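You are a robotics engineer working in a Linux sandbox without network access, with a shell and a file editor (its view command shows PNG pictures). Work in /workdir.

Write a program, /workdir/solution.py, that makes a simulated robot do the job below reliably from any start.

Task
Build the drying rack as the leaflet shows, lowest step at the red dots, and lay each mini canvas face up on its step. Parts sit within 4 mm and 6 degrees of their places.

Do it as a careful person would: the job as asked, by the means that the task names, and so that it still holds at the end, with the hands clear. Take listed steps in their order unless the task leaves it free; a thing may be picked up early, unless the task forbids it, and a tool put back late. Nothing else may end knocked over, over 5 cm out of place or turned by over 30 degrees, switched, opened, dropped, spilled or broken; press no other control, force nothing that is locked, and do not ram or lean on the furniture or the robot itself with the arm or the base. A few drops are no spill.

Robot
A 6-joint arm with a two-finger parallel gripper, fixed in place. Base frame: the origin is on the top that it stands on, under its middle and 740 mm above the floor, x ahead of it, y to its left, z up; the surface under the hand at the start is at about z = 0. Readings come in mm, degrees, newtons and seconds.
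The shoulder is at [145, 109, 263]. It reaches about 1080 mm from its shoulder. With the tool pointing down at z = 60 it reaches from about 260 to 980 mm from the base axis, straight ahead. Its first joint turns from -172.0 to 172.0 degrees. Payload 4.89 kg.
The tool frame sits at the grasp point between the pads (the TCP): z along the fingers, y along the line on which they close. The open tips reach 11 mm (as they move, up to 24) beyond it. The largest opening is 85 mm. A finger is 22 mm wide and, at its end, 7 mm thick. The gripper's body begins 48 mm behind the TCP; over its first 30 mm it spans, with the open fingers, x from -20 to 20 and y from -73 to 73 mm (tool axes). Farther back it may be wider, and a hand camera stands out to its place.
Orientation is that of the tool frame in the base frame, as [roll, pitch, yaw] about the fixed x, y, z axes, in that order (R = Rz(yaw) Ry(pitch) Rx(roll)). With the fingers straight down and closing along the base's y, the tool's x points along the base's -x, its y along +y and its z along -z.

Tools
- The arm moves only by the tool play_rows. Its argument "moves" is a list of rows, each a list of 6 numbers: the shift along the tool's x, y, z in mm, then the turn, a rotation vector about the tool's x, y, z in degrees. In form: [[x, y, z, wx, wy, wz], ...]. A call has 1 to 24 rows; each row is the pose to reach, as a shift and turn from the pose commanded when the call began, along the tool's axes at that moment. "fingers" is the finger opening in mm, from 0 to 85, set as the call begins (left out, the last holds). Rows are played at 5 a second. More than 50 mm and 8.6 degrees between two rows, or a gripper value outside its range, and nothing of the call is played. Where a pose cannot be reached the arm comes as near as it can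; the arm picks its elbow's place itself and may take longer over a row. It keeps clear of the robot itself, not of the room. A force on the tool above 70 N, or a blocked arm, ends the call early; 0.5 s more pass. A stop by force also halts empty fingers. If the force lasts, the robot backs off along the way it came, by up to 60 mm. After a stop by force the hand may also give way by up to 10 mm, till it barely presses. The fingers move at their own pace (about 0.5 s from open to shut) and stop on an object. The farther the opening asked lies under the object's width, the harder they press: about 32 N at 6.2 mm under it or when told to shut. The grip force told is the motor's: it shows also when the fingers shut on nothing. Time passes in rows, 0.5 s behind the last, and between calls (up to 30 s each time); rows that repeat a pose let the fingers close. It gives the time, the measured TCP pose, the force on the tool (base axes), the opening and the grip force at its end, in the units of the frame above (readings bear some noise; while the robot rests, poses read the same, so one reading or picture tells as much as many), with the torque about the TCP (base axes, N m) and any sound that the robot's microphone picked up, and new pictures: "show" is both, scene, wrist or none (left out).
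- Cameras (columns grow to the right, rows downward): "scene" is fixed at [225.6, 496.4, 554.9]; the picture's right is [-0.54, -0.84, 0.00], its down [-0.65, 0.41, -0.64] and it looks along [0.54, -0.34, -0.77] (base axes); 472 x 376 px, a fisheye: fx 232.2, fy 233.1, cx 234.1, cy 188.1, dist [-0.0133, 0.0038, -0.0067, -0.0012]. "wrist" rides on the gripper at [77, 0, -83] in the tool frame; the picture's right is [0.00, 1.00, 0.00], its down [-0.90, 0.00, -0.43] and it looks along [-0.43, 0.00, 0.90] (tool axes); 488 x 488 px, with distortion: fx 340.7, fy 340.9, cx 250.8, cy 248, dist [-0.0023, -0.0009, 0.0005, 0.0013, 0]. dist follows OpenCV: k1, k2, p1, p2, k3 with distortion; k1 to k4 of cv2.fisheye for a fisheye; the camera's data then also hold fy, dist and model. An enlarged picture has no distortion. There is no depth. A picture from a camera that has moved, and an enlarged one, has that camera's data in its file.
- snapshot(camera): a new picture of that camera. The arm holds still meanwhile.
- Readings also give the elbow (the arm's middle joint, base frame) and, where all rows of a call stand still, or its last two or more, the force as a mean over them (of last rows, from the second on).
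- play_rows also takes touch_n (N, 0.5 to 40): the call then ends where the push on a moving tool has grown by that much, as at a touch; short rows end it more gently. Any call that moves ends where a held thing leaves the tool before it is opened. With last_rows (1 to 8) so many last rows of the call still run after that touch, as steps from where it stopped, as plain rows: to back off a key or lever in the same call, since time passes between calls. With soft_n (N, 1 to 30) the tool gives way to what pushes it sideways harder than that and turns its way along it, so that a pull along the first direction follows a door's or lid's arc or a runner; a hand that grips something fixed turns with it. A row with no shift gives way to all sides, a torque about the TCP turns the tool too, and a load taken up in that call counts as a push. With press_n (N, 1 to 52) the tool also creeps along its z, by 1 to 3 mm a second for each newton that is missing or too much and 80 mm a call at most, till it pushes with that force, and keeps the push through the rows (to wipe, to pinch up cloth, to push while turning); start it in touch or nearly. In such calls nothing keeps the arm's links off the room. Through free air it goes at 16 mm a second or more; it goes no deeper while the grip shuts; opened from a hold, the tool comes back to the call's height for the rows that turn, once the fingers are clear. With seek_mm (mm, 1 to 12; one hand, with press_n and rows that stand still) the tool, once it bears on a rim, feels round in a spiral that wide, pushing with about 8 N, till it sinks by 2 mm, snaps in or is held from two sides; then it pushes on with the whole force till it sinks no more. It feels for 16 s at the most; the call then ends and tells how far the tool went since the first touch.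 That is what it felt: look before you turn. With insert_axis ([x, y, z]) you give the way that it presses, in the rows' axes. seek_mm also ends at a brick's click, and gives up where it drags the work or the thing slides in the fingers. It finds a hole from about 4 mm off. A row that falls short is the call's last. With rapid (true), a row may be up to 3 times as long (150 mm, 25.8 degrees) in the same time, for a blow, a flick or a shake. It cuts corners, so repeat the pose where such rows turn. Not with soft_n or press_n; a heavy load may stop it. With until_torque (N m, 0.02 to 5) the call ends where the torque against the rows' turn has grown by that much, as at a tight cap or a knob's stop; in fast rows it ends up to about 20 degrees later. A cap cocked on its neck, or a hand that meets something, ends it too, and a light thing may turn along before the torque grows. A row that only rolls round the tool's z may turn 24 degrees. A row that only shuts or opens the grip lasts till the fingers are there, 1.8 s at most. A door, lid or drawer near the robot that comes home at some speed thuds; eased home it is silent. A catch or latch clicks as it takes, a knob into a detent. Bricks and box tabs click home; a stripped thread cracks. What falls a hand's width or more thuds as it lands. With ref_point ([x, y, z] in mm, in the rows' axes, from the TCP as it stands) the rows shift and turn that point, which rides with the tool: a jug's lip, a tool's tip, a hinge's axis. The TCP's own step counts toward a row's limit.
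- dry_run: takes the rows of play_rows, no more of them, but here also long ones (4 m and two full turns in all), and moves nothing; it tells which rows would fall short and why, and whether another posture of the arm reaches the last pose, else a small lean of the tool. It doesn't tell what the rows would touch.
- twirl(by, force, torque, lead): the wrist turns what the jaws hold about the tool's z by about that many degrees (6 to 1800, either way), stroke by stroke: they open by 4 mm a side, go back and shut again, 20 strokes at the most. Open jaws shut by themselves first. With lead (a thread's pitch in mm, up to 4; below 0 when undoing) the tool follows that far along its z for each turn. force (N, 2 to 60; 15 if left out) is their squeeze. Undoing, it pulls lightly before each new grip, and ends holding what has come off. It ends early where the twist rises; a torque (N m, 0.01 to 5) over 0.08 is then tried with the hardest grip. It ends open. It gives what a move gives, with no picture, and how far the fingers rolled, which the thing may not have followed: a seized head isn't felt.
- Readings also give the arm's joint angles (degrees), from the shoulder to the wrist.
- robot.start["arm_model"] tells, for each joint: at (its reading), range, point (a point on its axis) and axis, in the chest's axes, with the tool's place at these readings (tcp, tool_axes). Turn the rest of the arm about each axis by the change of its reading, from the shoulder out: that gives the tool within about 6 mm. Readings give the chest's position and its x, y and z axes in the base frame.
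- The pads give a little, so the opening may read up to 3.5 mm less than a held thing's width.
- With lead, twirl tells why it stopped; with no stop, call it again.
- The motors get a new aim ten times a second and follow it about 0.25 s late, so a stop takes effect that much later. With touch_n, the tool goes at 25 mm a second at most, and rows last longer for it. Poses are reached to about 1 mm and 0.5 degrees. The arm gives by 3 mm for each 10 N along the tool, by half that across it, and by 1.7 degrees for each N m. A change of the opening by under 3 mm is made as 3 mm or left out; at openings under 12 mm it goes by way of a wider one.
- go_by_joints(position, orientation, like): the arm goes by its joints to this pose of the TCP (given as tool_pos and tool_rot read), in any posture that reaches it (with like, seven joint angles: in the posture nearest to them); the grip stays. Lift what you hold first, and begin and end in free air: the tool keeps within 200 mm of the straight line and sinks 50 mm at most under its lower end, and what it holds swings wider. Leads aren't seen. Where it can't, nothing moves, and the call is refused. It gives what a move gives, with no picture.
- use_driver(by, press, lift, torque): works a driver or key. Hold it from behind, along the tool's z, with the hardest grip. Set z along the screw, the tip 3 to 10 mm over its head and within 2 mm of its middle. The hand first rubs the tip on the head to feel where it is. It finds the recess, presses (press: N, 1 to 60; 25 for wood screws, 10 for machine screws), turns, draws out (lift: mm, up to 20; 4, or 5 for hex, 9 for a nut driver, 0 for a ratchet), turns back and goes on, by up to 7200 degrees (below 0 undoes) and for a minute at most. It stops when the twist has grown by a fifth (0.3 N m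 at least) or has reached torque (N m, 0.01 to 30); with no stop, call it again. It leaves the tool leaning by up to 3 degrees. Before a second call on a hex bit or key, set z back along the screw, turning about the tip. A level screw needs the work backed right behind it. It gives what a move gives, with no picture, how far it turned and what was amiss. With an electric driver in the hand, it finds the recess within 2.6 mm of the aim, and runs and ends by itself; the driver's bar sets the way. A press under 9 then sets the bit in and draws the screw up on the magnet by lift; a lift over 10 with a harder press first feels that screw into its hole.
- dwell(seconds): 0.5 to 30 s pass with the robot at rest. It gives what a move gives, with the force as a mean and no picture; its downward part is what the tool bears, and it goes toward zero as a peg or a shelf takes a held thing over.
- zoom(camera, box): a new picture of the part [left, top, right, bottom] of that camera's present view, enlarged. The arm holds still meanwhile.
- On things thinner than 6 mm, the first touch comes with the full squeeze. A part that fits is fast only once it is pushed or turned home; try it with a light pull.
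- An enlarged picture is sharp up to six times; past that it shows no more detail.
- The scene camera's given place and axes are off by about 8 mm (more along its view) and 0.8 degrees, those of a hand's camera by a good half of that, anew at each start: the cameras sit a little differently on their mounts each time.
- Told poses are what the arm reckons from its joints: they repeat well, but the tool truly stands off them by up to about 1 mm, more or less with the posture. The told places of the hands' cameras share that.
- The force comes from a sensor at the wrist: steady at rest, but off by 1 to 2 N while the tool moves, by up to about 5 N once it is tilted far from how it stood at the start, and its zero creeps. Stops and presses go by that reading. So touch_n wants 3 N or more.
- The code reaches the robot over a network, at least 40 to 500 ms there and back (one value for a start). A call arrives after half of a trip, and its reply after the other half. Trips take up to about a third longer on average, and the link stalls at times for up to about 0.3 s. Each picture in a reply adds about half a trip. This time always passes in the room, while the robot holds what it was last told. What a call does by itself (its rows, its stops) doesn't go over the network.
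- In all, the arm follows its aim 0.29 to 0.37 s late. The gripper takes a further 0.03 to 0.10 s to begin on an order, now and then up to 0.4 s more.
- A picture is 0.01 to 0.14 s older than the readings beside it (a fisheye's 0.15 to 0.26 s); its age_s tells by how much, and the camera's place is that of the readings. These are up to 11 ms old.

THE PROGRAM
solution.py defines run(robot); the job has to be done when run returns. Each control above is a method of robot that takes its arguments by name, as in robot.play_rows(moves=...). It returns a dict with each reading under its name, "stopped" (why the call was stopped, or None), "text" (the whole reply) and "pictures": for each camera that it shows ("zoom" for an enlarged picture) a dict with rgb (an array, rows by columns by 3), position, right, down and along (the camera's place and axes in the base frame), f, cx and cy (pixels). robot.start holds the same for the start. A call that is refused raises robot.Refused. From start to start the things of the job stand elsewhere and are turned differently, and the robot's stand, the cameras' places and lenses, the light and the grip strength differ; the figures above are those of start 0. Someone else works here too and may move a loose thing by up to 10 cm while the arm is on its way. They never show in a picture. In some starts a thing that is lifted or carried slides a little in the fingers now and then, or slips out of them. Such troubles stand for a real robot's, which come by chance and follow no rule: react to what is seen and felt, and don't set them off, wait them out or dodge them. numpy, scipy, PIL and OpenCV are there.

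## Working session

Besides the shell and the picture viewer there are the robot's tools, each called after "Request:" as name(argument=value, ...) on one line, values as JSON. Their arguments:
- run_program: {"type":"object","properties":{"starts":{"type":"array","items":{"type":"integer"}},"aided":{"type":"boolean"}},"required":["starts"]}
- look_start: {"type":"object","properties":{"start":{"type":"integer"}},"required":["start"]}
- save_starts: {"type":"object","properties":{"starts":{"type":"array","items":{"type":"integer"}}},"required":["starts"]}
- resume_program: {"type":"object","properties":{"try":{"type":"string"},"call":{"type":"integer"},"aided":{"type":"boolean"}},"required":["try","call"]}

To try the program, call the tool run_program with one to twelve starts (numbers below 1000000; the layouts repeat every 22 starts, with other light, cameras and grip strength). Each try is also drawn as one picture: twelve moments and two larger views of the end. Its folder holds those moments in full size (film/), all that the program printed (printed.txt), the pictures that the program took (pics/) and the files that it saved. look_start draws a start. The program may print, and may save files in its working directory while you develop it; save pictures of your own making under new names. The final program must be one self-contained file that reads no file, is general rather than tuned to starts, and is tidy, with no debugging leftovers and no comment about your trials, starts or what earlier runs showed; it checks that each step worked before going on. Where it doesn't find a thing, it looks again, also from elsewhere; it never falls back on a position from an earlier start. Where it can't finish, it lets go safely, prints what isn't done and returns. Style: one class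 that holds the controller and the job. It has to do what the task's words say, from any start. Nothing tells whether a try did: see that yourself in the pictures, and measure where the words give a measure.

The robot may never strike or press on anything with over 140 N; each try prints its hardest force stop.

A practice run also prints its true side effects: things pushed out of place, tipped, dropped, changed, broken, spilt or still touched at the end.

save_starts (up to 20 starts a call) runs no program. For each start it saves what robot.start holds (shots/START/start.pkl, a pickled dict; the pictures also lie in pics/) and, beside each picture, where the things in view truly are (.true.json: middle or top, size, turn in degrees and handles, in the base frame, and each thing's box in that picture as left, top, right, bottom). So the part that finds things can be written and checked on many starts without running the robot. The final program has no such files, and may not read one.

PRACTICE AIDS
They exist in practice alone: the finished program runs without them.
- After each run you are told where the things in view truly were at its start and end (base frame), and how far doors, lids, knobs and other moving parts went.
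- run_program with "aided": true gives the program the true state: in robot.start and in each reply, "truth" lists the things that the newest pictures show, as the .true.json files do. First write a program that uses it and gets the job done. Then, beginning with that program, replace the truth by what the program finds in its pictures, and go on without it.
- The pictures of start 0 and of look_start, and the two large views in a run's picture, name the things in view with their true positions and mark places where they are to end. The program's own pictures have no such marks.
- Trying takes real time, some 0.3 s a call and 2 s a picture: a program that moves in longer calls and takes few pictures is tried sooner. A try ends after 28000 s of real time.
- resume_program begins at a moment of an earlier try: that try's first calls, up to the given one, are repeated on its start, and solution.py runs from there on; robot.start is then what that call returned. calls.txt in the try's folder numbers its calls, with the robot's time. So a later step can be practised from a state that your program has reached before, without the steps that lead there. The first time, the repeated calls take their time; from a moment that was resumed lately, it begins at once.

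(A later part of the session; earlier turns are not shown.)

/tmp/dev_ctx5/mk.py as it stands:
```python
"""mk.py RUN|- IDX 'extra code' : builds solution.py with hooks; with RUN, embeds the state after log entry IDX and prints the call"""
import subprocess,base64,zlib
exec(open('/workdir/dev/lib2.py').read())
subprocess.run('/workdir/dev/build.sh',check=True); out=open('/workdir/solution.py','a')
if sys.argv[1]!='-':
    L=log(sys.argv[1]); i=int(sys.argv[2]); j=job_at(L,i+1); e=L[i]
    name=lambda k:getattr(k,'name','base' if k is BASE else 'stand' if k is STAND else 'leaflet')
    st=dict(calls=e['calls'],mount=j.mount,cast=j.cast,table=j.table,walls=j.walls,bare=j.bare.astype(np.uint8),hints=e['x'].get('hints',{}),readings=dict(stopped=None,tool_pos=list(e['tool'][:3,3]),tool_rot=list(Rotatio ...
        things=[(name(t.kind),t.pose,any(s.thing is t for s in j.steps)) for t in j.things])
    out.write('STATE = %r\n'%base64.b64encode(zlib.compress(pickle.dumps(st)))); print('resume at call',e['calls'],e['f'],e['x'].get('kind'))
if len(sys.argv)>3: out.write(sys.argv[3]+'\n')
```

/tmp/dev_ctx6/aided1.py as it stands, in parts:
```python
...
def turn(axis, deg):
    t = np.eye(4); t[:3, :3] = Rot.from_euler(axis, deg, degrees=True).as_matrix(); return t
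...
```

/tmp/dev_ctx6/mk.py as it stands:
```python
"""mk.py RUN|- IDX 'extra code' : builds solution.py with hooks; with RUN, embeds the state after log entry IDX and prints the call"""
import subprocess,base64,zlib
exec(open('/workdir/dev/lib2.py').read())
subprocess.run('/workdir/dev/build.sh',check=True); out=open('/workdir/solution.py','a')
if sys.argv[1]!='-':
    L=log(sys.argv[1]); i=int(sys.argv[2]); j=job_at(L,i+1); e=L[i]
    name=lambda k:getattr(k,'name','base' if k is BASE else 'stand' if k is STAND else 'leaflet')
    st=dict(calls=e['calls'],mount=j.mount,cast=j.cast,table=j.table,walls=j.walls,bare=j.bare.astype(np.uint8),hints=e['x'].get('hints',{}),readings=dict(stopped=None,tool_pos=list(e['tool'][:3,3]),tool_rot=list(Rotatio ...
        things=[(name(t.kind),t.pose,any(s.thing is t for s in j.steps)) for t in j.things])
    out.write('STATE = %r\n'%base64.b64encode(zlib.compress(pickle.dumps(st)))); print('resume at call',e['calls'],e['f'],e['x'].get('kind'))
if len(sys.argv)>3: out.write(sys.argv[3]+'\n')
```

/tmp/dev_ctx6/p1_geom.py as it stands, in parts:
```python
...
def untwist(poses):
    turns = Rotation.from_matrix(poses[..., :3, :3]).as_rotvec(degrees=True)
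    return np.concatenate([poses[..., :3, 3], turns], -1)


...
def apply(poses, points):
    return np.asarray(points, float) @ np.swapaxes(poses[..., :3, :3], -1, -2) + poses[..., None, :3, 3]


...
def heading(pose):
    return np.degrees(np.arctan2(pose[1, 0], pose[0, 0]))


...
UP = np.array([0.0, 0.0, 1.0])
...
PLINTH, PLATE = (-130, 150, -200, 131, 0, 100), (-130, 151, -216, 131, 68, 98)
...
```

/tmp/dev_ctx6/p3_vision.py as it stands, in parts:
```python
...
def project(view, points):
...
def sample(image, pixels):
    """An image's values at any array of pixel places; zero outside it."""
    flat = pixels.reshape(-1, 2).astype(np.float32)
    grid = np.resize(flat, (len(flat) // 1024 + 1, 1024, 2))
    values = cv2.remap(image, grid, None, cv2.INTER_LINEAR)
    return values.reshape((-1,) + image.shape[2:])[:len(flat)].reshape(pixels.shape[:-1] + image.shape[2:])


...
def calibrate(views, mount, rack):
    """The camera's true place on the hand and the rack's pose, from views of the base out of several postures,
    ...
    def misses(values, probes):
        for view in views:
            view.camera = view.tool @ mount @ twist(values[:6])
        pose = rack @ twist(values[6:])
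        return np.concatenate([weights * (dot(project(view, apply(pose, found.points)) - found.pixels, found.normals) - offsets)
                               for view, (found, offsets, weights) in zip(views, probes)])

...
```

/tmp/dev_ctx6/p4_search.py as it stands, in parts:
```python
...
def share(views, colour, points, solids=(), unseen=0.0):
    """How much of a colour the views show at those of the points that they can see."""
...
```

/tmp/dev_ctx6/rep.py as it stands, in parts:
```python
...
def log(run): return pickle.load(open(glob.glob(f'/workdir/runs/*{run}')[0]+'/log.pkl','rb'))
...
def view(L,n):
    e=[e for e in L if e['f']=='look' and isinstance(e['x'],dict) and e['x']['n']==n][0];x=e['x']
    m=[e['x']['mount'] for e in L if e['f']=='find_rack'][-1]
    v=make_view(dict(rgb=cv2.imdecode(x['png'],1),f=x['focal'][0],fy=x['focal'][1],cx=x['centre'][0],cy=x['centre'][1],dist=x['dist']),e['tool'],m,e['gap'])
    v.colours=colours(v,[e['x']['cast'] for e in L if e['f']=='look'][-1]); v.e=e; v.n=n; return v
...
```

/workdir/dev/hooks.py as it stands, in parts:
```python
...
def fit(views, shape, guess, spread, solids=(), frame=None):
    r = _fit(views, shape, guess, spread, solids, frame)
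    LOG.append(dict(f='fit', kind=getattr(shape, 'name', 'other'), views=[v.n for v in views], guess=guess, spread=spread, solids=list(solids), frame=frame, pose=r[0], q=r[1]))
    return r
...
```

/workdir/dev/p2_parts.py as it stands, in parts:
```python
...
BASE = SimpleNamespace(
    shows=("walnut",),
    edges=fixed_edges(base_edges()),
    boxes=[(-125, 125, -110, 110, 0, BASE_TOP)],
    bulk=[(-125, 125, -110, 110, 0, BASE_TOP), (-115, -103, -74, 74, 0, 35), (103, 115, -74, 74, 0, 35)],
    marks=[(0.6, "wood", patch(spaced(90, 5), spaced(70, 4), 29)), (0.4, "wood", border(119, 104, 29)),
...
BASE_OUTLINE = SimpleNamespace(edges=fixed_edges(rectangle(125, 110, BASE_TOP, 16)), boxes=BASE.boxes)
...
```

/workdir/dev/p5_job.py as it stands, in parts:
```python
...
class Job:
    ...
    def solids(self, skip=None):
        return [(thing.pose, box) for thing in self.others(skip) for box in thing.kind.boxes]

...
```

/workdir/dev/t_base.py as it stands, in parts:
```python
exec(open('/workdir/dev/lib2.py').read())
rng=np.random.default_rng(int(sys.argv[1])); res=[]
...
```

```bash
cd /workdir; cat dev/p3_vision.py; grep -l "cannot be made out" runs/0[34]*/printed.txt
```

```text
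# ---------------------------------------------------------------- pictures

def camera_pose(picture):
    pose = shift(*picture["position"])
    axes = np.array([picture["right"], picture["down"], picture["along"]]).T
    pose[:3, :3] = Rotation.from_matrix(axes).as_matrix()
    return pose


def make_view(picture, tool, mount, gap):
    """A picture of the hand's camera with its lens, its place and the pixels that the fingers leave free."""
    view = SimpleNamespace(
        rgb=np.asarray(picture["rgb"], np.float32), tool=tool, camera=tool @ mount, dist=picture.get("dist"),
        focal=np.array([picture["f"], picture.get("fy", picture["f"])]),
        centre=np.array([picture["cx"], picture["cy"]]))
    free = np.zeros(view.rgb.shape[:2], np.uint8)
    free[2:-2, 2:-2] = 1
    half, tip = gap / 2, tip_reach(gap)
    pad = [(12, half - 0.3, tip + 1.5), (12, half + 8.5, tip + 1.5), (12, half - 0.3, tip - 42), (14, half + 16, tip - 32)]
    links = [(16, half + 3, tip - 36), (16, half + 22, tip - 33), (20, 6, -72), (18, half + 40, tip - 50), (20, 75, -70)]
    for corners, side in product((pad, links), (-1, 1)):
        corners = np.concatenate([np.multiply(corners, [x, side, 1]) for x in (-1, 1)])
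        pixels = project(view, apply(tool, corners))
        cv2.fillConvexPoly(free, cv2.convexHull(pixels.astype(np.int32)), 0)
    view.free = free.astype(np.float32)
    return view


def project(view, points):
    local = (points - view.camera[:3, 3]) @ view.camera[:3, :3]
    x, y = (np.clip(local[..., k] / np.maximum(local[..., 2], 1), -3, 3) for k in (0, 1))
    if view.dist is not None:
        k1, k2, p1, p2 = view.dist[:4]
        square = np.minimum(x * x + y * y, 2)
        gain = 1 + k1 * square + k2 * square ** 2
        x, y = (x * gain + 2 * p1 * x * y + p2 * (square + 2 * x * x),
                y * gain + 2 * p2 * x * y + p1 * (square + 2 * y * y))
    return np.where(local[..., 2:] > 1, np.stack([x, y], -1) * view.focal + view.centre, -1e4)


def sample(image, pixels):
    """An image's values at any array of pixel places; zero outside it."""
    flat = pixels.reshape(-1, 2).astype(np.float32)
    grid = np.resize(flat, (len(flat) // 1024 + 1, 1024, 2))
    values = cv2.remap(image, grid, None, cv2.INTER_LINEAR)
    return values.reshape((-1,) + image.shape[2:])[:len(flat)].reshape(pixels.shape[:-1] + image.shape[2:])


def first_hit(points, eye, solids):
    """At what share of the way from the eye to each point a solid, given as a pose and a box, comes first."""
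    shares = np.full(len(points), np.inf)
    for pose, box in solids:
        start, ends = apply(inv(pose), [eye]), apply(inv(pose), points)
        ray = ends - start + 1e-9
        low, high = (np.add(box[0::2], 0.3) - start) / ray, (np.add(box[1::2], -0.3) - start) / ray
        enters, leaves = np.maximum(np.minimum(low, high).max(1), 0), np.maximum(low, high).min(1)
        shares = np.where(enters < leaves, np.minimum(shares, enters), shares)
    return shares


def hidden(points, eye, solids):
    return first_hit(points, eye, solids) < 1


# ---------------------------------------------------------------- fitting a shape's edges to pictures

def probe(view, shape, pose, frame, spread, solids):
    """For each visible piece of a shape's edges: how it moves across itself in the picture when
    the shape moves in the given frame, and the offsets and strengths of the colour steps near it."""
    eye = view.camera[:3, 3]
    local = shape.edges(apply(inv(pose), [eye])[0])
    middles = apply(pose, local.mean(1))
    ends, pixels = project(view, apply(pose, local)), project(view, middles)
    along = ends[:, 1] - ends[:, 0]
    seen = (sample(view.free, pixels) > 0.9) & (norm(along, axis=1) > 1.5)
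    seen &= ~hidden(middles, eye, [*solids, *((pose, box) for box in shape.boxes)])
    local, middles, pixels, along = local[seen], middles[seen], pixels[seen], along[seen]
    normals = unit(along[:, ::-1] * [1, -1])
    nudged = apply(frame @ twist(0.05 * np.eye(6)) @ inv(frame), middles)
    slopes = dot(project(view, nudged) - pixels, normals).T / 0.05
    reach = int(np.clip(np.max(norm(slopes * spread, axis=1), initial=0) + 7, 8, 70))
    across = np.arange(-reach, reach + 0.1, 0.5)
    places = (pixels[:, None, None] + across[:, None, None] * normals[:, None, None]
              + np.linspace(-0.42, 0.42, 9)[:, None] * along[:, None, None])
    profile = sample(view.rgb, places).mean(2)
    steps = norm(gaussian_filter1d(profile, 1.5, axis=1, order=1), axis=-1)
    steps /= gaussian_filter1d(profile.mean(-1), 8, axis=1) + 30
    before, here, after = steps[:, :-2], steps[:, 1:-1], steps[:, 2:]
    peaks = (here > before) & (here >= after) & (sample(view.free, places[:, 1:-1, 4]) > 0.9)
    strengths = np.where(peaks, here / (here + 0.04), 0)
    offsets = across[1:-1] + 0.25 * np.clip((after - before) / np.maximum(2 * here - before - after, 1e-9), -1, 1)
    best = np.argsort(-strengths, axis=1)[:, :10]
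    return SimpleNamespace(points=local.mean(1), pixels=pixels, normals=normals, slopes=slopes,
                           offsets=np.take_along_axis(offsets, best, 1),
                           strengths=np.take_along_axis(strengths, best, 1))


def match(found, moved, width):
    """The offset of the step that best explains each piece, and how well it does."""
    agreement = found.strengths * np.exp(-0.5 * ((found.offsets - moved[:, None]) / width) ** 2)
    return np.take_along_axis(found.offsets, agreement.argmax(1)[:, None], 1)[:, 0], agreement.max(1)


def best_step(found, spread, pull, random):
    """The motion within the spread that lays most pieces on colour steps, by a narrowing random search."""
    grid = np.arange(-72, 72.1, 0.5)
    rows = np.arange(len(found.slopes))
    steps = np.vstack([np.zeros(6), random.uniform(-1, 1, (4000, 6)) * spread])
    scale = np.maximum(np.sqrt((found.slopes ** 2).mean(0)), 1e-3)
    widest = np.clip(np.max(scale * spread) / 7, 1.2, 5)
    for width in np.geomspace(widest, 0.9, 5):
        table = (found.strengths[:, None] * np.exp(
            -0.5 * ((found.offsets[:, None] - grid[:, None]) / width) ** 2)).max(-1)
        cells = np.clip(np.rint((steps @ found.slopes.T + 72) * 2), 0, len(grid) - 1).astype(int)
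        scores = table[rows, cells].mean(1) - pull(steps)
        leaders = steps[np.argsort(-scores)[:40]]
        jitter = random.normal(size=(30, 40, 6)) * np.minimum(0.6 * width / scale, 0.3 * spread)
        steps = np.vstack([leaders, (leaders + jitter).reshape(-1, 6)])
    return leaders[0]


def fit(views, shape, guess, spread, solids=(), frame=None):
    """The pose near a guess at which a shape's edges lie on those in the views, and the share that do.
    The spread tells how far it may be from the guess along and about the axes of the frame."""
    frame = guess if frame is None else frame
    spread, random = np.maximum(spread, 1e-3), np.random.default_rng(0)

    def pose_at(total):
        return frame @ twist(total) @ inv(frame) @ guess

    def pull(totals):
        return 0.015 * ((totals / spread) ** 2).sum(-1)

    def refine(total, share):
        probes = [probe(view, shape, pose_at(total), frame @ twist(total), share * spread, solids) for view in views]
        found = SimpleNamespace(**{key: np.concatenate([vars(one)[key] for one in probes]) for key in vars(probes[0])})
        if len(found.slopes) < 8:
            return total, 0.0
        step = best_step(found, share * spread, lambda steps: pull(total + steps), random) if share else np.zeros(6)
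        for width in (1.5, 1.1, 0.9, 0.9):
            offsets, weights = match(found, found.slopes @ step, width)
            weighted = found.slopes.T * weights
            step = np.linalg.solve(weighted @ found.slopes + np.diag(4 / spread ** 2),
                                   weighted @ offsets - 4 * total / spread ** 2)
        return untwist(twist(total) @ twist(step)), match(found, found.slopes @ step, 0.9)[1].mean()

    total = refine(refine(np.zeros(6), 1)[0], 0.35)[0]
    lengthwise = np.r_[(inv(frame) @ pose_at(total))[:3, 0], 0, 0, 0]
    reach = min(norm(lengthwise * spread), 24 if shape is RAIL else 6)
    trials = [refine(total + lengthwise * x, 0) for x in (0, *np.arange(-reach, reach + 0.1, 0.75))]
    total, quality = refine(max(trials, key=lambda trial: trial[1] - pull(trial[0]))[0], 0)
    return pose_at(total), quality


def refit(views, shape, guess, usual, unusual, solids=(), frame=None):
    """Like fit within the usual spread, unless a pose within the unusual one is clearly better."""
    near, far = (fit(views, shape, guess, spread, solids, frame) for spread in (usual, unusual))
    return far if far[1] > near[1] + 0.07 else near


def further_along(views, shape, pose, solids):
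    """The pose, or one elsewhere along the shape's length where the long edges fit as well and the ends clearly better."""
    def support(one):
        probes = [probe(view, shape, one, one, 0, solids) for view in views]
        return sum((match(found, np.zeros(len(found.slopes)), 1.2)[1] - 0.35).sum() for found in probes)

    guess = max((pose @ shift(way * x) for way in (-1, 1) for x in np.r_[4:24, 24:105:4]), key=support)
    other = fit(views, shape, guess, (4, 1.5, 0, 0, 0, 1), solids)[0]
    return other if support(other) > support(pose) + 1.2 * len(views) and apart(pose, other)[0] > 3 else pose


def calibrate(views, mount, rack):
    """The camera's true place on the hand and the rack's pose, from views of the base out of several postures,
    and how well each view agrees."""
    poses = [fit([view], BASE, rack, (16, 16, 8, 0.5, 0.5, 4))[0] for view in views]
    values = np.zeros(12)
    expected = np.array([6, 6, 6, 0.6, 0.6, 0.6, 20, 20, 3, 0.05, 0.05, 5])

    def misses(values, probes):
        for view in views:
            view.camera = view.tool @ mount @ twist(values[:6])
        pose = rack @ twist(values[6:])
        return np.concatenate([weights * (dot(project(view, apply(pose, found.points)) - found.pixels, found.normals) - offsets)
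                               for view, (found, offsets, weights) in zip(views, probes)])

    for _ in range(3):
        probes = [probe(view, BASE_OUTLINE, pose, pose, 0, ()) for view, pose in zip(views, poses)]
        probes = [(found, *match(found, np.zeros(len(found.slopes)), 1.2)) for found in probes]
        values = least_squares(lambda v: np.r_[misses(v, probes), 0.3 * v / expected], values,
                               loss="soft_l1", f_scale=0.3).x
        poses = [rack @ twist(values[6:])] * len(views)
    misses(values, probes)
    return mount @ twist(values[:6]), poses[0], np.array([weights.mean() for _, _, weights in probes])
runs/042_start127/printed.txt
runs/043_start127/printed.txt
runs/043_start149/printed.txt
runs/043_start171/printed.txt
```

```bash
cd /workdir && sed -n 1,45p dev/rep.py | cut -c1-220; cat > /tmp/t2.py <<'E'
exec(open('/workdir/dev/lib2.py').read())
for r in sys.argv[1:]:
    L=log(r); a=0
    for i,e in enumerate(L):
        if e['f']=='find_rack':
            looks=[x['x'] for x in L[a:i] if x['f']=='look']; a=i
            vs=[view(L,x['n']) for x in looks]
            m0=looks[0]['mount']
            for v in vs: v.camera=v.tool@m0
            close=vs[-6:]; far=vs[:-6]
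            guess=[x for x in L[:i] if x['f']=='fit' and x['views']==[close[0].n]][-1]['guess']
            rim=apply(guess,BASE_OUTLINE.edges(UP).mean(1)); far=[v for v in far if sample(v.free,project(v,rim)).mean()>0.7]
            mount,pose,ag=calibrate(close+far,m0,guess)
            dots=[share(close,'red',apply(pose@turn('z',s),BASE.marks[-1][2])) for s in (0,180)]
            print(r,[v.n for v in close+far],'guess',np.round(guess[:3,3]),round(heading(guess),1),'pose',np.round(pose[:3,3],1),round(heading(pose),1),ag.round(2),np.round(dots,2),'mount',untwist(inv(m0)@mount).round(1),bool(e['err']))
E
python3 /tmp/t2.py 043_start127 043_start149 043_start171 043_start105 041_start83 039_start61
```

```text
import sys,glob,pickle,re
sys.path.insert(0,'/workdir'); from mont import mont
exec(''.join(open(f'/workdir/dev/{n}.py').read() for n in ('p1_geom','p2_parts','p3_vision','p4_search','p5_job')))
np.set_printoptions(precision=1,suppress=True,linewidth=220)
KIND={k.name:k for k in (TRAY,SIDE,RAIL,*CANVASES)}
KEY={'tray':'drip tray','side':'stepped side','rail':'wooden rail',**{c.name:c.shows[0]+' mini canvas' for c in CANVASES}}
def log(run): return pickle.load(open(glob.glob(f'/workdir/runs/*{run}')[0]+'/log.pkl','rb'))
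def tposes(e,name):
    out=[]
    for n,c,y,tilt,ft in e['truth']:
        if n==KEY[name]:
            out.append(shift(*c)@turn('z',y) if name=='rail' else shift(*c)@turn('z',y+180) if 'canvas' in n else shift(c[0],c[1],ft[0])@turn('z',y+90))
    return out
def terr(e,name,T):
    Ts=tposes(e,name)
    if not Ts: return '-'
    X=min((X@turn('z',f) for X in Ts for f in((0,180) if name in('rail','tray') else (0,))),key=lambda X:apart(X,T)[0]+20*norm(X[:3,0]-T[:3,0]))
    d=inv(X)@T; return '[%.1f %.1f %.1f p%.1f y%.1f]'%(*d[:3,3],-np.degrees(np.arcsin(d[2,0])),heading(d))
def view(L,n):
    e=[e for e in L if e['f']=='look' and isinstance(e['x'],dict) and e['x']['n']==n][0];x=e['x']
    m=[e['x']['mount'] for e in L if e['f']=='find_rack'][-1]
    v=make_view(dict(rgb=cv2.imdecode(x['png'],1),f=x['focal'][0],fy=x['focal'][1],cx=x['centre'][0],cy=x['centre'][1],dist=x['dist']),e['tool'],m,e['gap'])
    v.colours=colours(v,[e['x']['cast'] for e in L if e['f']=='look'][-1]); v.e=e; v.n=n; return v
def draw(v,items=(),k=2,solids=()):
    im=cv2.resize((v.rgb*(.5+.5*v.free[...,None])+(1-v.free[...,None])*[0,0,60]).clip(0,255).astype(np.uint8),None,fx=k,fy=k,interpolation=cv2.INTER_CUBIC)
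    for shape,pose,col in items:
        e=apply(pose,np.array(shape.edges(apply(inv(pose),[v.camera[:3,3]])[0]),float))
        ok=~hidden(e.mean(1),v.camera[:3,3],[*solids,*((pose,b) for b in shape.boxes)])
        for a,b in (project(v,e[ok])+.5)*k-.5:
            if min(a.min(),b.min())>-900: cv2.line(im,tuple((16*(a*.8+b*.2)).astype(int)),tuple((16*(b*.8+a*.2)).astype(int)),col,1,cv2.LINE_AA,4)
    return im
def detail(L,a=0,b=10**9):
    last=None
    for i,e in enumerate(L):
        f=e['f']
        if f=='look': last=e
        if not a<=i<b: continue
        if f=='fit':
            if e['kind']!='other' and tuple(e['spread'])!=(6,6,6,5,5,5): print(i,' fit',e['kind'],e['views'],'q%.2f'%e['q'],'moved',untwist(inv(e['guess'])@e['pose']),terr(last,e['kind'],e['pose']))
        elif f=='search': print(i,' search',e['colour'],e['views'][0],[round(s,2) for _,s in e['r']])
        elif f=='play':
            if e['stopped'] or 'touch_n' in e['x']['opt'] or 'fingers' in e['x']['opt']: print(i,' play',e['x']['opt'],'left',(e['tool']-e['x']['goal'])[:3,3],'gap',e['gap'],e['force'],(e['stopped'] or '')[:40],e['err'] 
        elif f=='reachable':
            if e['x'] is not True and L[i-1]['f']!='reachable': print(i,' short',e['x'] and e['x']['text'])
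        elif f=='plan' and e['x']['r']: print(i,'PLAN',e['x']['kind'],e['x']['r'][2],'grip',untwist(inv(DOWN)@e['x']['r'][0]),'to',untwist(e['x']['r'][1]),'cpu%.0f'%e['cpu'])
043_start127 [6, 7, 8, 9, 10, 11, 1, 2] guess [ 288. -192.    0.] 132.0 pose [ 278.6 -183.2   -1.6] 132.9 [0.5 0.3 0.5 0.4 0.4 0.5 0.6 0.2] [0.5 0. ] mount [ 4.8 -3.6 -8.9 -0.2 -0.7  1.5] True
043_start127 [18, 19, 20, 21, 22, 23, 13, 14] guess [ 270. -174.    0.] -48.0 pose [ 266.7 -171.3    0.3] -45.1 [0.7 0.8 0.8 0.7 0.7 0.8 0.7 0.8] [0.9 0. ] mount [ 0.3  2.3 -9.9  0.6  0.3 -0.5] False
043_start149 [6, 7, 8, 9, 10, 11, 3, 4] guess [ 282. -192.    0.] 135.0 pose [ 270.1 -178.1  -10.4] 139.1 [0.4 0.3 0.3 0.5 0.4 0.3 0.7 0.4] [0. 0.] mount [-13.7  -4.8   7.1   0.2   3.   -3.4] True
043_start149 [18, 19, 20, 21, 22, 23, 13, 14] guess [ 264. -174.    0.] -45.0 pose [ 266.5 -172.2   -0.3] -45.0 [0.7 0.8 0.7 0.7 0.7 0.8 0.7 0.8] [0.9 0. ] mount [ 1.  -0.3 -1.6  0.2  0.4  0.1] False
043_start171 [6, 7, 8, 9, 10, 11, 3, 4] guess [ 282. -192.    0.] 135.0 pose [ 267.7 -171.8   -9.4] 136.4 [0.5 0.3 0.4 0.7 0.5 0.4 0.7 0.5] [0.  0.4] mount [-3.7 -2.7  1.3  0.   1.3 -1. ] True
043_start171 [18, 19, 20, 21, 22, 23, 12, 13, 14] guess [ 282. -192.    0.] 135.0 pose [ 268.1 -174.8   -5.2] 135.5 [0.6 0.5 0.6 0.4 0.5 0.5 0.7 0.5 0.8] [0.  0.5] mount [-0.9 -2.2 -2.8 -0.3  0.5 -0.2] True
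043_start171 [30, 31, 32, 33, 34, 35, 25, 26] guess [ 264. -174.    0.] -45.0 pose [ 267.4 -170.4    0.4] -44.8 [0.7 0.7 0.6 0.7 0.7 0.7 0.7 0.7] [0.9 0. ] mount [ 1.3  2.  -7.3 -0.   0.5 -0. ] False
043_start105 [6, 7, 8, 9, 10, 11, 1, 2] guess [ 270. -174.    0.] -45.0 pose [ 266.4 -171.8   -0.2] -45.0 [0.8 0.7 0.7 0.7 0.8 0.8 0.7 0.7] [0.9 0. ] mount [-1.5  0.8  2.5  0.4 -0.  -0.1] False
041_start83 [6, 7, 8, 9, 10, 11, 1, 2] guess [ 270. -168.    0.] -45.0 pose [ 267.  -172.7   -0.1] -45.1 [0.7 0.7 0.7 0.7 0.8 0.8 0.7 0.7] [0.9 0. ] mount [ 2.9 -1.1 11.5  0.2 -0.2 -0.5] False
039_start61 [6, 7, 8, 9, 10, 11, 1, 2] guess [ 270. -174.    0.] -45.0 pose [ 266.6 -171.6   -0.3] -45.1 [0.8 0.7 0.8 0.7 0.8 0.8 0.7 0.8] [0.9 0. ] mount [-4.3 -0.1 -7.6 -0.2 -0.2  0.9] False
```

```bash
cd /workdir && sed -n 75,135p dev/p4_search.py; cat > /tmp/t3.py <<'E'
exec(open('/workdir/dev/lib2.py').read())
import os
part=int(sys.argv[1]); runs=sorted(d for d in os.listdir('runs') if d[:3] in ('039','040','041','042','043'))[part::2]
for r in runs:
    try: L=log(r)
    except Exception: continue
    fr=[i for i,e in enumerate(L) if e['f']=='find_rack']; true=L[fr[-1]]['x']['rack']; a=0
    for i in fr:
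        looks=[x['x'] for x in L[a:i] if x['f']=='look']; s=[x for x in L[a:i] if x['f']=='search'][0]; a=i
        vs=[view(L,x['n']) for x in looks[:-6]]
        for v in vs: v.camera=v.tool@looks[0]['mount']
        g=s['r'][0][0]; sol=[(np.eye(4),PLATE)]
        def err(p): d=inv(true)@p; return '%5.1f %5.1f %4.1f'%(d[0,3],d[1,3],(heading(d)+90)%180-90)
        a1=fit(vs,BASE,g,(35,35,0,0,0,6),sol)
        print(r,'%.2f'%s['r'][0][1],'|',err(g),'|',err(a1[0]),'%.2f'%a1[1],flush=True)
E
(python3 /tmp/t3.py 0 > /tmp/o0 & python3 /tmp/t3.py 1 > /tmp/o1; wait); sort /tmp/o0 /tmp/o1
```

```text
    table = cv2.morphologyEx(table.astype(np.uint8), cv2.MORPH_OPEN, np.ones((7, 7), np.uint8))
    _, labels, sizes, _ = cv2.connectedComponentsWithStats(table)
    places = CELLS[(table > 0) & (sizes[labels, cv2.CC_STAT_AREA] > 600)] * CELL + CORNER
    hull = cv2.convexHull(np.vstack([places, [(0, 0), (1, 0), (0, 1)]]).astype(np.float32))
    bare = cv2.distanceTransform(cv2.morphologyEx(table, cv2.MORPH_CLOSE, np.ones((7, 7), np.uint8)), cv2.DIST_L2, 5)
    return cv2.approxPolyDP(hull, 8, True)[:, 0].astype(float), CELL * bare


def inside(outline, points):
    """How far points lie within a convex outline that runs anticlockwise."""
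    inward = unit(np.roll(outline, -1, 0) - outline)[:, ::-1] * [-1, 1]
    return (points[..., :2] @ inward.T - dot(outline, inward)).min(-1)


def share(views, colour, points, solids=(), unseen=0.0):
    """How much of a colour the views show at those of the points that they can see."""
    total, weight = unseen, 1.0
    for view in views:
        pixels = project(view, points)
        seen = sample(view.free, pixels) * ~hidden(points, view.camera[:3, 3], solids)
        total += seen @ sample(view.colours[colour], pixels)
        weight += seen.sum()
    return total / weight


def search(views, marks, height, outline, solids=(), count=1, stride=1):
    """The best level poses, with their scores, for a thing told by marks: each a weight, a colour and points.
    The first mark must hold near the thing's origin."""
    masks = [uncovered(view, solids) for view in views]
    maps = {key: top_map(views, masks, *key) for key in {(colour, height + points[0, 2]) for _, colour, points in marks}}
    likely = cv2.blur(maps[marks[0][1], height + marks[0][2][0, 2]], (3, 3))[::stride, ::stride] > 0.25
    cells = CELLS[::stride, ::stride][likely]
    cells = cells[inside(outline, cells * CELL + CORNER) > EDGE_MARGIN]
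    angles = np.arange(-180, 180, 3.0)
    scores = np.zeros((len(cells), len(angles)), np.float32)
    starts = cells @ [CELLS.shape[1], 1]
    for weight, colour, points in marks:
        values = maps[colour, height + points[0, 2]].ravel()
        for k, angle in enumerate(angles):
            offsets = np.rint(apply(turn("z", angle), points)[:, :2] / CELL).astype(int) @ [CELLS.shape[1], 1]
            scores[:, k] += weight * values.take(starts[:, None] + offsets, mode="clip").mean(1)
    found = []
    while len(found) < count and scores.size and scores.max() > 0:
        cell, k = np.unravel_index(scores.argmax(), scores.shape)
        found.append((shift(*(cells[cell] * CELL + CORNER), height) @ turn("z", angles[k]), float(scores[cell, k])))
        local = apply(inv(found[-1][0]), np.c_[cells * CELL + CORNER, np.zeros(len(cells))])
        scores[np.all(abs(local[:, :2]) < abs(np.vstack([mark[2] for mark in marks])[:, :2]).max(0) + 8, axis=1)] = 0
    return found


def skin(kind):
    """Points on a part's faces and their outward normals, each as long as the area that it stands for."""
    points, normals = [], []
    for box, axis, end in product(kind.bulk, range(3), (0, 1)):
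        low, size = np.array(box[0::2]), np.subtract(box[1::2], box[0::2])
        shares = [(np.arange(count) + 0.5) / count for count in np.ceil(size / 15)]
        shares[axis] = [end]
        face = low + size * list(product(*shares))
        points += list(face)
        normals += [np.eye(3)[axis] * (2 * end - 1) * size.prod() / size[axis] / len(face)] * len(face)
    return np.array(points), np.array(normals)
039_start49 1.35 |   3.7  -4.6 -0.0 |   5.0  -4.6  0.2 0.45
039_start51 1.33 |   2.1   1.1 -0.0 |   3.0  -1.0  0.3 0.48
039_start54 1.47 |   3.8   4.7 -0.2 |   1.2   2.6  0.5 0.54
039_start56 1.28 | -10.3  -0.9  0.2 |  -7.7  -1.7  0.4 0.43
039_start57 1.35 |  -3.6  -1.5  0.1 |  -5.3  -1.7  0.1 0.42
039_start58 1.30 |  -9.9  -0.6  0.2 |  -6.8  -0.4 -0.0 0.42
039_start59 1.38 |  -4.8  -2.3  0.1 |  -1.3  -2.5  0.1 0.48
039_start60 1.19 |   2.0   4.2 -0.3 |   4.4   7.5  0.2 0.40
039_start61 1.34 |   4.1   0.7  0.1 |  -0.3   2.3  1.0 0.48
039_start62 1.43 |  -3.8  -2.7  0.1 |  -0.4   0.5 -0.4 0.36
040_start54 1.46 |   4.0   4.6 -0.1 |   0.8   2.3  0.5 0.55
040_start63 1.42 |   3.9  -0.9 -0.0 |   1.1  -0.2  0.3 0.57
040_start66 1.36 |  -3.6  -1.0 -0.0 |  -0.6  -1.6 -0.1 0.57
040_start67 1.35 |   2.2   6.9 -0.0 |  -0.2   4.9 -0.1 0.43
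040_start68 1.45 |  -0.4   1.2  0.2 |  -4.8  -0.4  0.2 0.43
040_start69 1.32 |  -4.0  -5.1 -0.1 |   4.5  -3.3  0.1 0.37
040_start70 1.41 |   1.8  -0.3  0.4 |   3.7  -0.7  0.4 0.50
040_start71 1.41 |  -0.2   0.0  0.1 |   2.4  -1.4  0.0 0.47
041_start72 1.37 |  -3.8   0.9 -0.0 |  -2.4  -0.9 -0.7 0.53
041_start73 1.26 |  -9.8   0.6 -0.0 |  -8.2  -2.8  0.3 0.37
041_start74 1.24 |  -8.1  -6.8 -0.2 | -11.3  -7.4 -0.4 0.41
041_start75 1.41 |  -4.5  -2.8  0.2 |  -7.4  -5.1  0.2 0.40
041_start76 1.48 |  -0.2   2.1 -0.0 |  -1.1  -0.5 -0.1 0.57
041_start77 1.42 |  -4.7  -3.0 -0.1 |  -2.2  -3.6 -0.3 0.48
041_start78 1.46 |   1.7  -0.1  0.2 |   3.9  -3.5  0.6 0.44
041_start79 1.28 |   8.0  -0.7  0.1 |   8.8  -7.8 -0.5 0.40
041_start80 1.31 |   7.2  -6.4  0.1 |   8.4 -10.1 -0.1 0.38
041_start81 1.31 |  -0.4   1.3  3.1 |   3.7  -4.0 -0.0 0.39
041_start82 1.29 |   2.1   5.0 -0.1 |   3.7   4.7 -0.1 0.41
041_start83 1.26 |  -1.2   5.4  0.1 |  -0.9   1.5 -0.4 0.43
042_start105 1.37 |   4.0   0.7  0.0 |   2.1   2.4  0.1 0.51
042_start127 1.11 |   4.2   0.6 -3.1 |   9.0   7.1 -0.7 0.38
042_start127 1.11 |  29.7   0.5 -0.1 |   9.1  -7.9 -0.8 0.39
042_start84 1.37 |  -4.1  -3.1  0.0 |  -4.0  -6.0 -0.3 0.42
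042_start85 1.18 |  -4.4  -1.1 -0.2 |  -8.1   6.1  0.1 0.39
042_start88 1.33 |  -3.8   5.1  0.1 |  -4.5   7.1  0.5 0.46
042_start89 1.30 |  -3.8  -4.7  0.1 |  -4.9  -5.3  0.2 0.43
042_start90 1.39 |  -4.6  -3.0 -0.0 |  -2.0  -5.9  0.3 0.45
042_start91 1.45 |   1.7   0.7  0.0 |   2.4   3.7 -0.6 0.45
043_start105 1.38 |   4.1   1.0  0.0 |   1.6   2.0  0.1 0.51
043_start127 1.10 |  29.7   0.5 -2.9 |   9.1  -8.0 -1.2 0.37
043_start127 1.11 |   4.2   0.5 -2.9 |   6.2  -7.5 -2.0 0.35
043_start149 1.24 |  -0.5  -3.1  0.0 |   6.0  -4.8 -0.2 0.42
043_start149 1.24 |  25.0  -3.1  0.0 |   5.8  -4.8 -0.1 0.46
043_start171 1.21 |  25.6  -5.0 -0.2 |   2.4  -5.6 -0.2 0.40
043_start171 1.23 |  25.6  -5.0 -0.2 |   2.7  -3.0 -0.5 0.41
043_start171 1.26 |   0.1  -4.9 -0.2 |   3.1  -7.4 -0.2 0.41
```

```bash
cd /workdir && python3 - <<'E'
import sys; sys.path.insert(0,'/workdir/dev'); from ed import F
with F('p5_job') as f:
    f.rep('''        base = SimpleNamespace(kind=BASE, pose=bases[0])
''','''        base = SimpleNamespace(kind=BASE, pose=fit(views, BASE, bases[0], (35, 35, 0, 0, 0, 6), self.solids())[0])
''')
    f.rep('''        mount, pose, agreement = calibrate(close + far, self.mount, base.pose)
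''','''        mount, pose, agreement = max((calibrate(close + far, self.mount, guess) for guess in (bases[0], base.pose)),
                                     key=lambda result: result[2].mean())
        for view in views + close:
            view.camera = view.tool @ mount
''')
    f.rep('''        base.pose = pose @ turn("z", 180 * np.argmax(dots))
        for view in views:
            view.camera = view.tool @ mount
''','''        base.pose = pose @ turn("z", 180 * np.argmax(dots))
''')
with F('p3_vision') as f:
    f.rep('''    poses = [fit([view], BASE, rack, (16, 16, 8, 0.5, 0.5, 4))[0] for view in views]
''','''    for view in views:
        view.camera = view.tool @ mount
    poses = [fit([view], BASE, rack, (16, 16, 8, 0.5, 0.5, 4))[0] for view in views]
''')
    f.rep('''    misses(values, probes)
    return mount''','''    return mount''')
E
cat > /tmp/t3.py <<'E'
exec(open('/workdir/dev/lib2.py').read())
import os
part=int(sys.argv[1]); runs=sorted(d for d in os.listdir('runs') if d[:3] in ('041','042','043'))[part::2]
for r in runs:
    try: L=log(r)
    except Exception: continue
    fr=[i for i,e in enumerate(L) if e['f']=='find_rack']; true=L[fr[-1]]['x']['rack']; a=0
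    for i in fr:
        looks=[x['x'] for x in L[a:i] if x['f']=='look']; s=[x for x in L[a:i] if x['f']=='search'][0]; a=i
        vs=[view(L,x['n']) for x in looks]; m0=looks[0]['mount']
        for v in vs: v.camera=v.tool@m0
        close,vs=vs[-6:],vs[:-6]
        g=s['r'][0][0]; sol=[(np.eye(4),PLATE)]
        def err(p): d=inv(true)@p; return '%5.1f %5.1f %4.1f %4.1f'%(d[0,3],d[1,3],d[2,3],(heading(d)+90)%180-90)
        a1=fit(vs,BASE,g,(35,35,0,0,0,6),sol)[0]
        rim=apply(a1,BASE_OUTLINE.edges(UP).mean(1)); far=[v for v in vs if sample(v.free,project(v,rim)).mean()>0.7]
        res=[calibrate(close+far,m0,x) for x in (g,a1)]
        print(r,*['| %s %.2f %.2f'%(err(p),ag.mean(),ag.min()) for _,p,ag in res],flush=True)
E
(python3 /tmp/t3.py 0 > /tmp/o0 & python3 /tmp/t3.py 1 > /tmp/o1; wait); sort /tmp/o0 /tmp/o1
```

```text
041_start72 |   0.0  -0.0  0.0 -0.0 0.75 0.70 |   0.0  -0.0  0.0 -0.0 0.75 0.70
041_start73 |  -0.0   0.0 -0.0 -0.0 0.76 0.72 |  -0.0   0.0 -0.0 -0.0 0.76 0.72
041_start74 |   0.0  -0.0  0.0 -0.0 0.73 0.68 |   0.0  -0.0  0.0 -0.0 0.73 0.68
041_start75 |   0.0   0.0 -0.0  0.0 0.74 0.71 |   0.0  -0.0 -0.0 -0.0 0.74 0.71
041_start76 |   0.0  -0.0  0.0  0.0 0.73 0.70 |  -0.0   0.0 -0.0 -0.0 0.73 0.70
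041_start77 |  -0.0   0.0 -0.0  0.0 0.74 0.71 |  -0.0   0.0 -0.0  0.0 0.74 0.71
041_start78 |   0.0  -0.0  0.0 -0.0 0.74 0.68 |  -0.0  -0.0 -0.0  0.0 0.74 0.68
041_start79 |  -0.0  -0.0 -0.0  0.0 0.81 0.78 |   0.0  -0.0 -0.0 -0.0 0.81 0.78
041_start80 |   0.0   0.0  0.0  0.0 0.78 0.68 |  -0.0   0.0 -0.0 -0.0 0.78 0.68
041_start81 |   0.0  -0.0 -0.0 -0.0 0.76 0.74 |   0.0  -0.0 -0.0 -0.0 0.76 0.74
041_start82 |   0.0  -0.0 -0.0  0.0 0.81 0.78 |   0.0   0.0  0.0  0.0 0.81 0.78
041_start83 |  -0.0   0.0  0.0 -0.0 0.71 0.66 |  -0.0   0.0  0.0 -0.0 0.71 0.66
042_start105 |   0.0   0.0 -0.0 -0.0 0.73 0.71 |  -0.0  -0.0 -0.0 -0.0 0.73 0.71
042_start127 |   0.0   0.0  0.0  0.0 0.75 0.71 |  -0.0  -0.0  0.0 -0.0 0.75 0.71
042_start127 |  18.1  -0.5 -6.4  1.9 0.45 0.18 |  -0.0  -0.2 -0.3  0.0 0.76 0.72
042_start84 |   0.0  -0.0 -0.0  0.0 0.73 0.69 |  -0.0   0.0  0.0 -0.0 0.73 0.69
042_start85 |   0.0  -0.0  0.0 -0.0 0.75 0.69 |   0.0  -0.0  0.0 -0.0 0.75 0.69
042_start88 |   0.0   0.0  0.0 -0.0 0.80 0.76 |  -0.0   0.0  0.0  0.0 0.80 0.76
042_start89 |  -0.0  -0.0  0.0 -0.0 0.79 0.76 |  -0.0   0.0 -0.0  0.0 0.79 0.76
042_start90 |   0.0   0.0  0.0 -0.0 0.76 0.72 |   0.0   0.0  0.0 -0.0 0.76 0.72
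042_start91 |   0.0  -0.0  0.0 -0.0 0.79 0.76 |   0.0  -0.0  0.0 -0.0 0.79 0.76
043_start105 |  -0.0   0.0  0.0 -0.0 0.72 0.69 |  -0.0   0.0  0.0  0.0 0.72 0.69
043_start127 |   0.0  -0.0 -0.0  0.0 0.74 0.71 |   0.0   0.0  0.0  0.0 0.74 0.71
043_start127 |  16.8   0.1 -2.0 -2.1 0.45 0.21 |   0.1  -0.1 -0.2 -0.0 0.76 0.72
043_start149 |   0.0   0.0 -0.0  0.0 0.72 0.68 |  -0.0  -0.0 -0.0 -0.0 0.72 0.68
043_start149 |   6.7  -1.6 -10.1  4.2 0.41 0.26 |   0.3  -0.3  0.1  0.0 0.72 0.69
043_start171 |   0.0  -0.0  0.0  0.0 0.70 0.63 |   0.0  -0.0  0.0  0.0 0.70 0.63
043_start171 |   1.2  -0.8 -9.8  1.2 0.51 0.31 |  -0.1  -0.1  0.3  0.0 0.73 0.70
043_start171 |   2.7  -0.8 -3.6  0.1 0.55 0.40 |  -0.0  -0.3  0.5  0.0 0.72 0.66
```

```bash
cd /workdir; sed -i "s/^_wrap('pick'.*/&\n_wrap('nudge', lambda s, a, k, r: dict(kind=a[0].kind.name, ok=r))/" dev/hooks.py; python3 dev/mk.py - 0
```

```text
1799 solution.py
```

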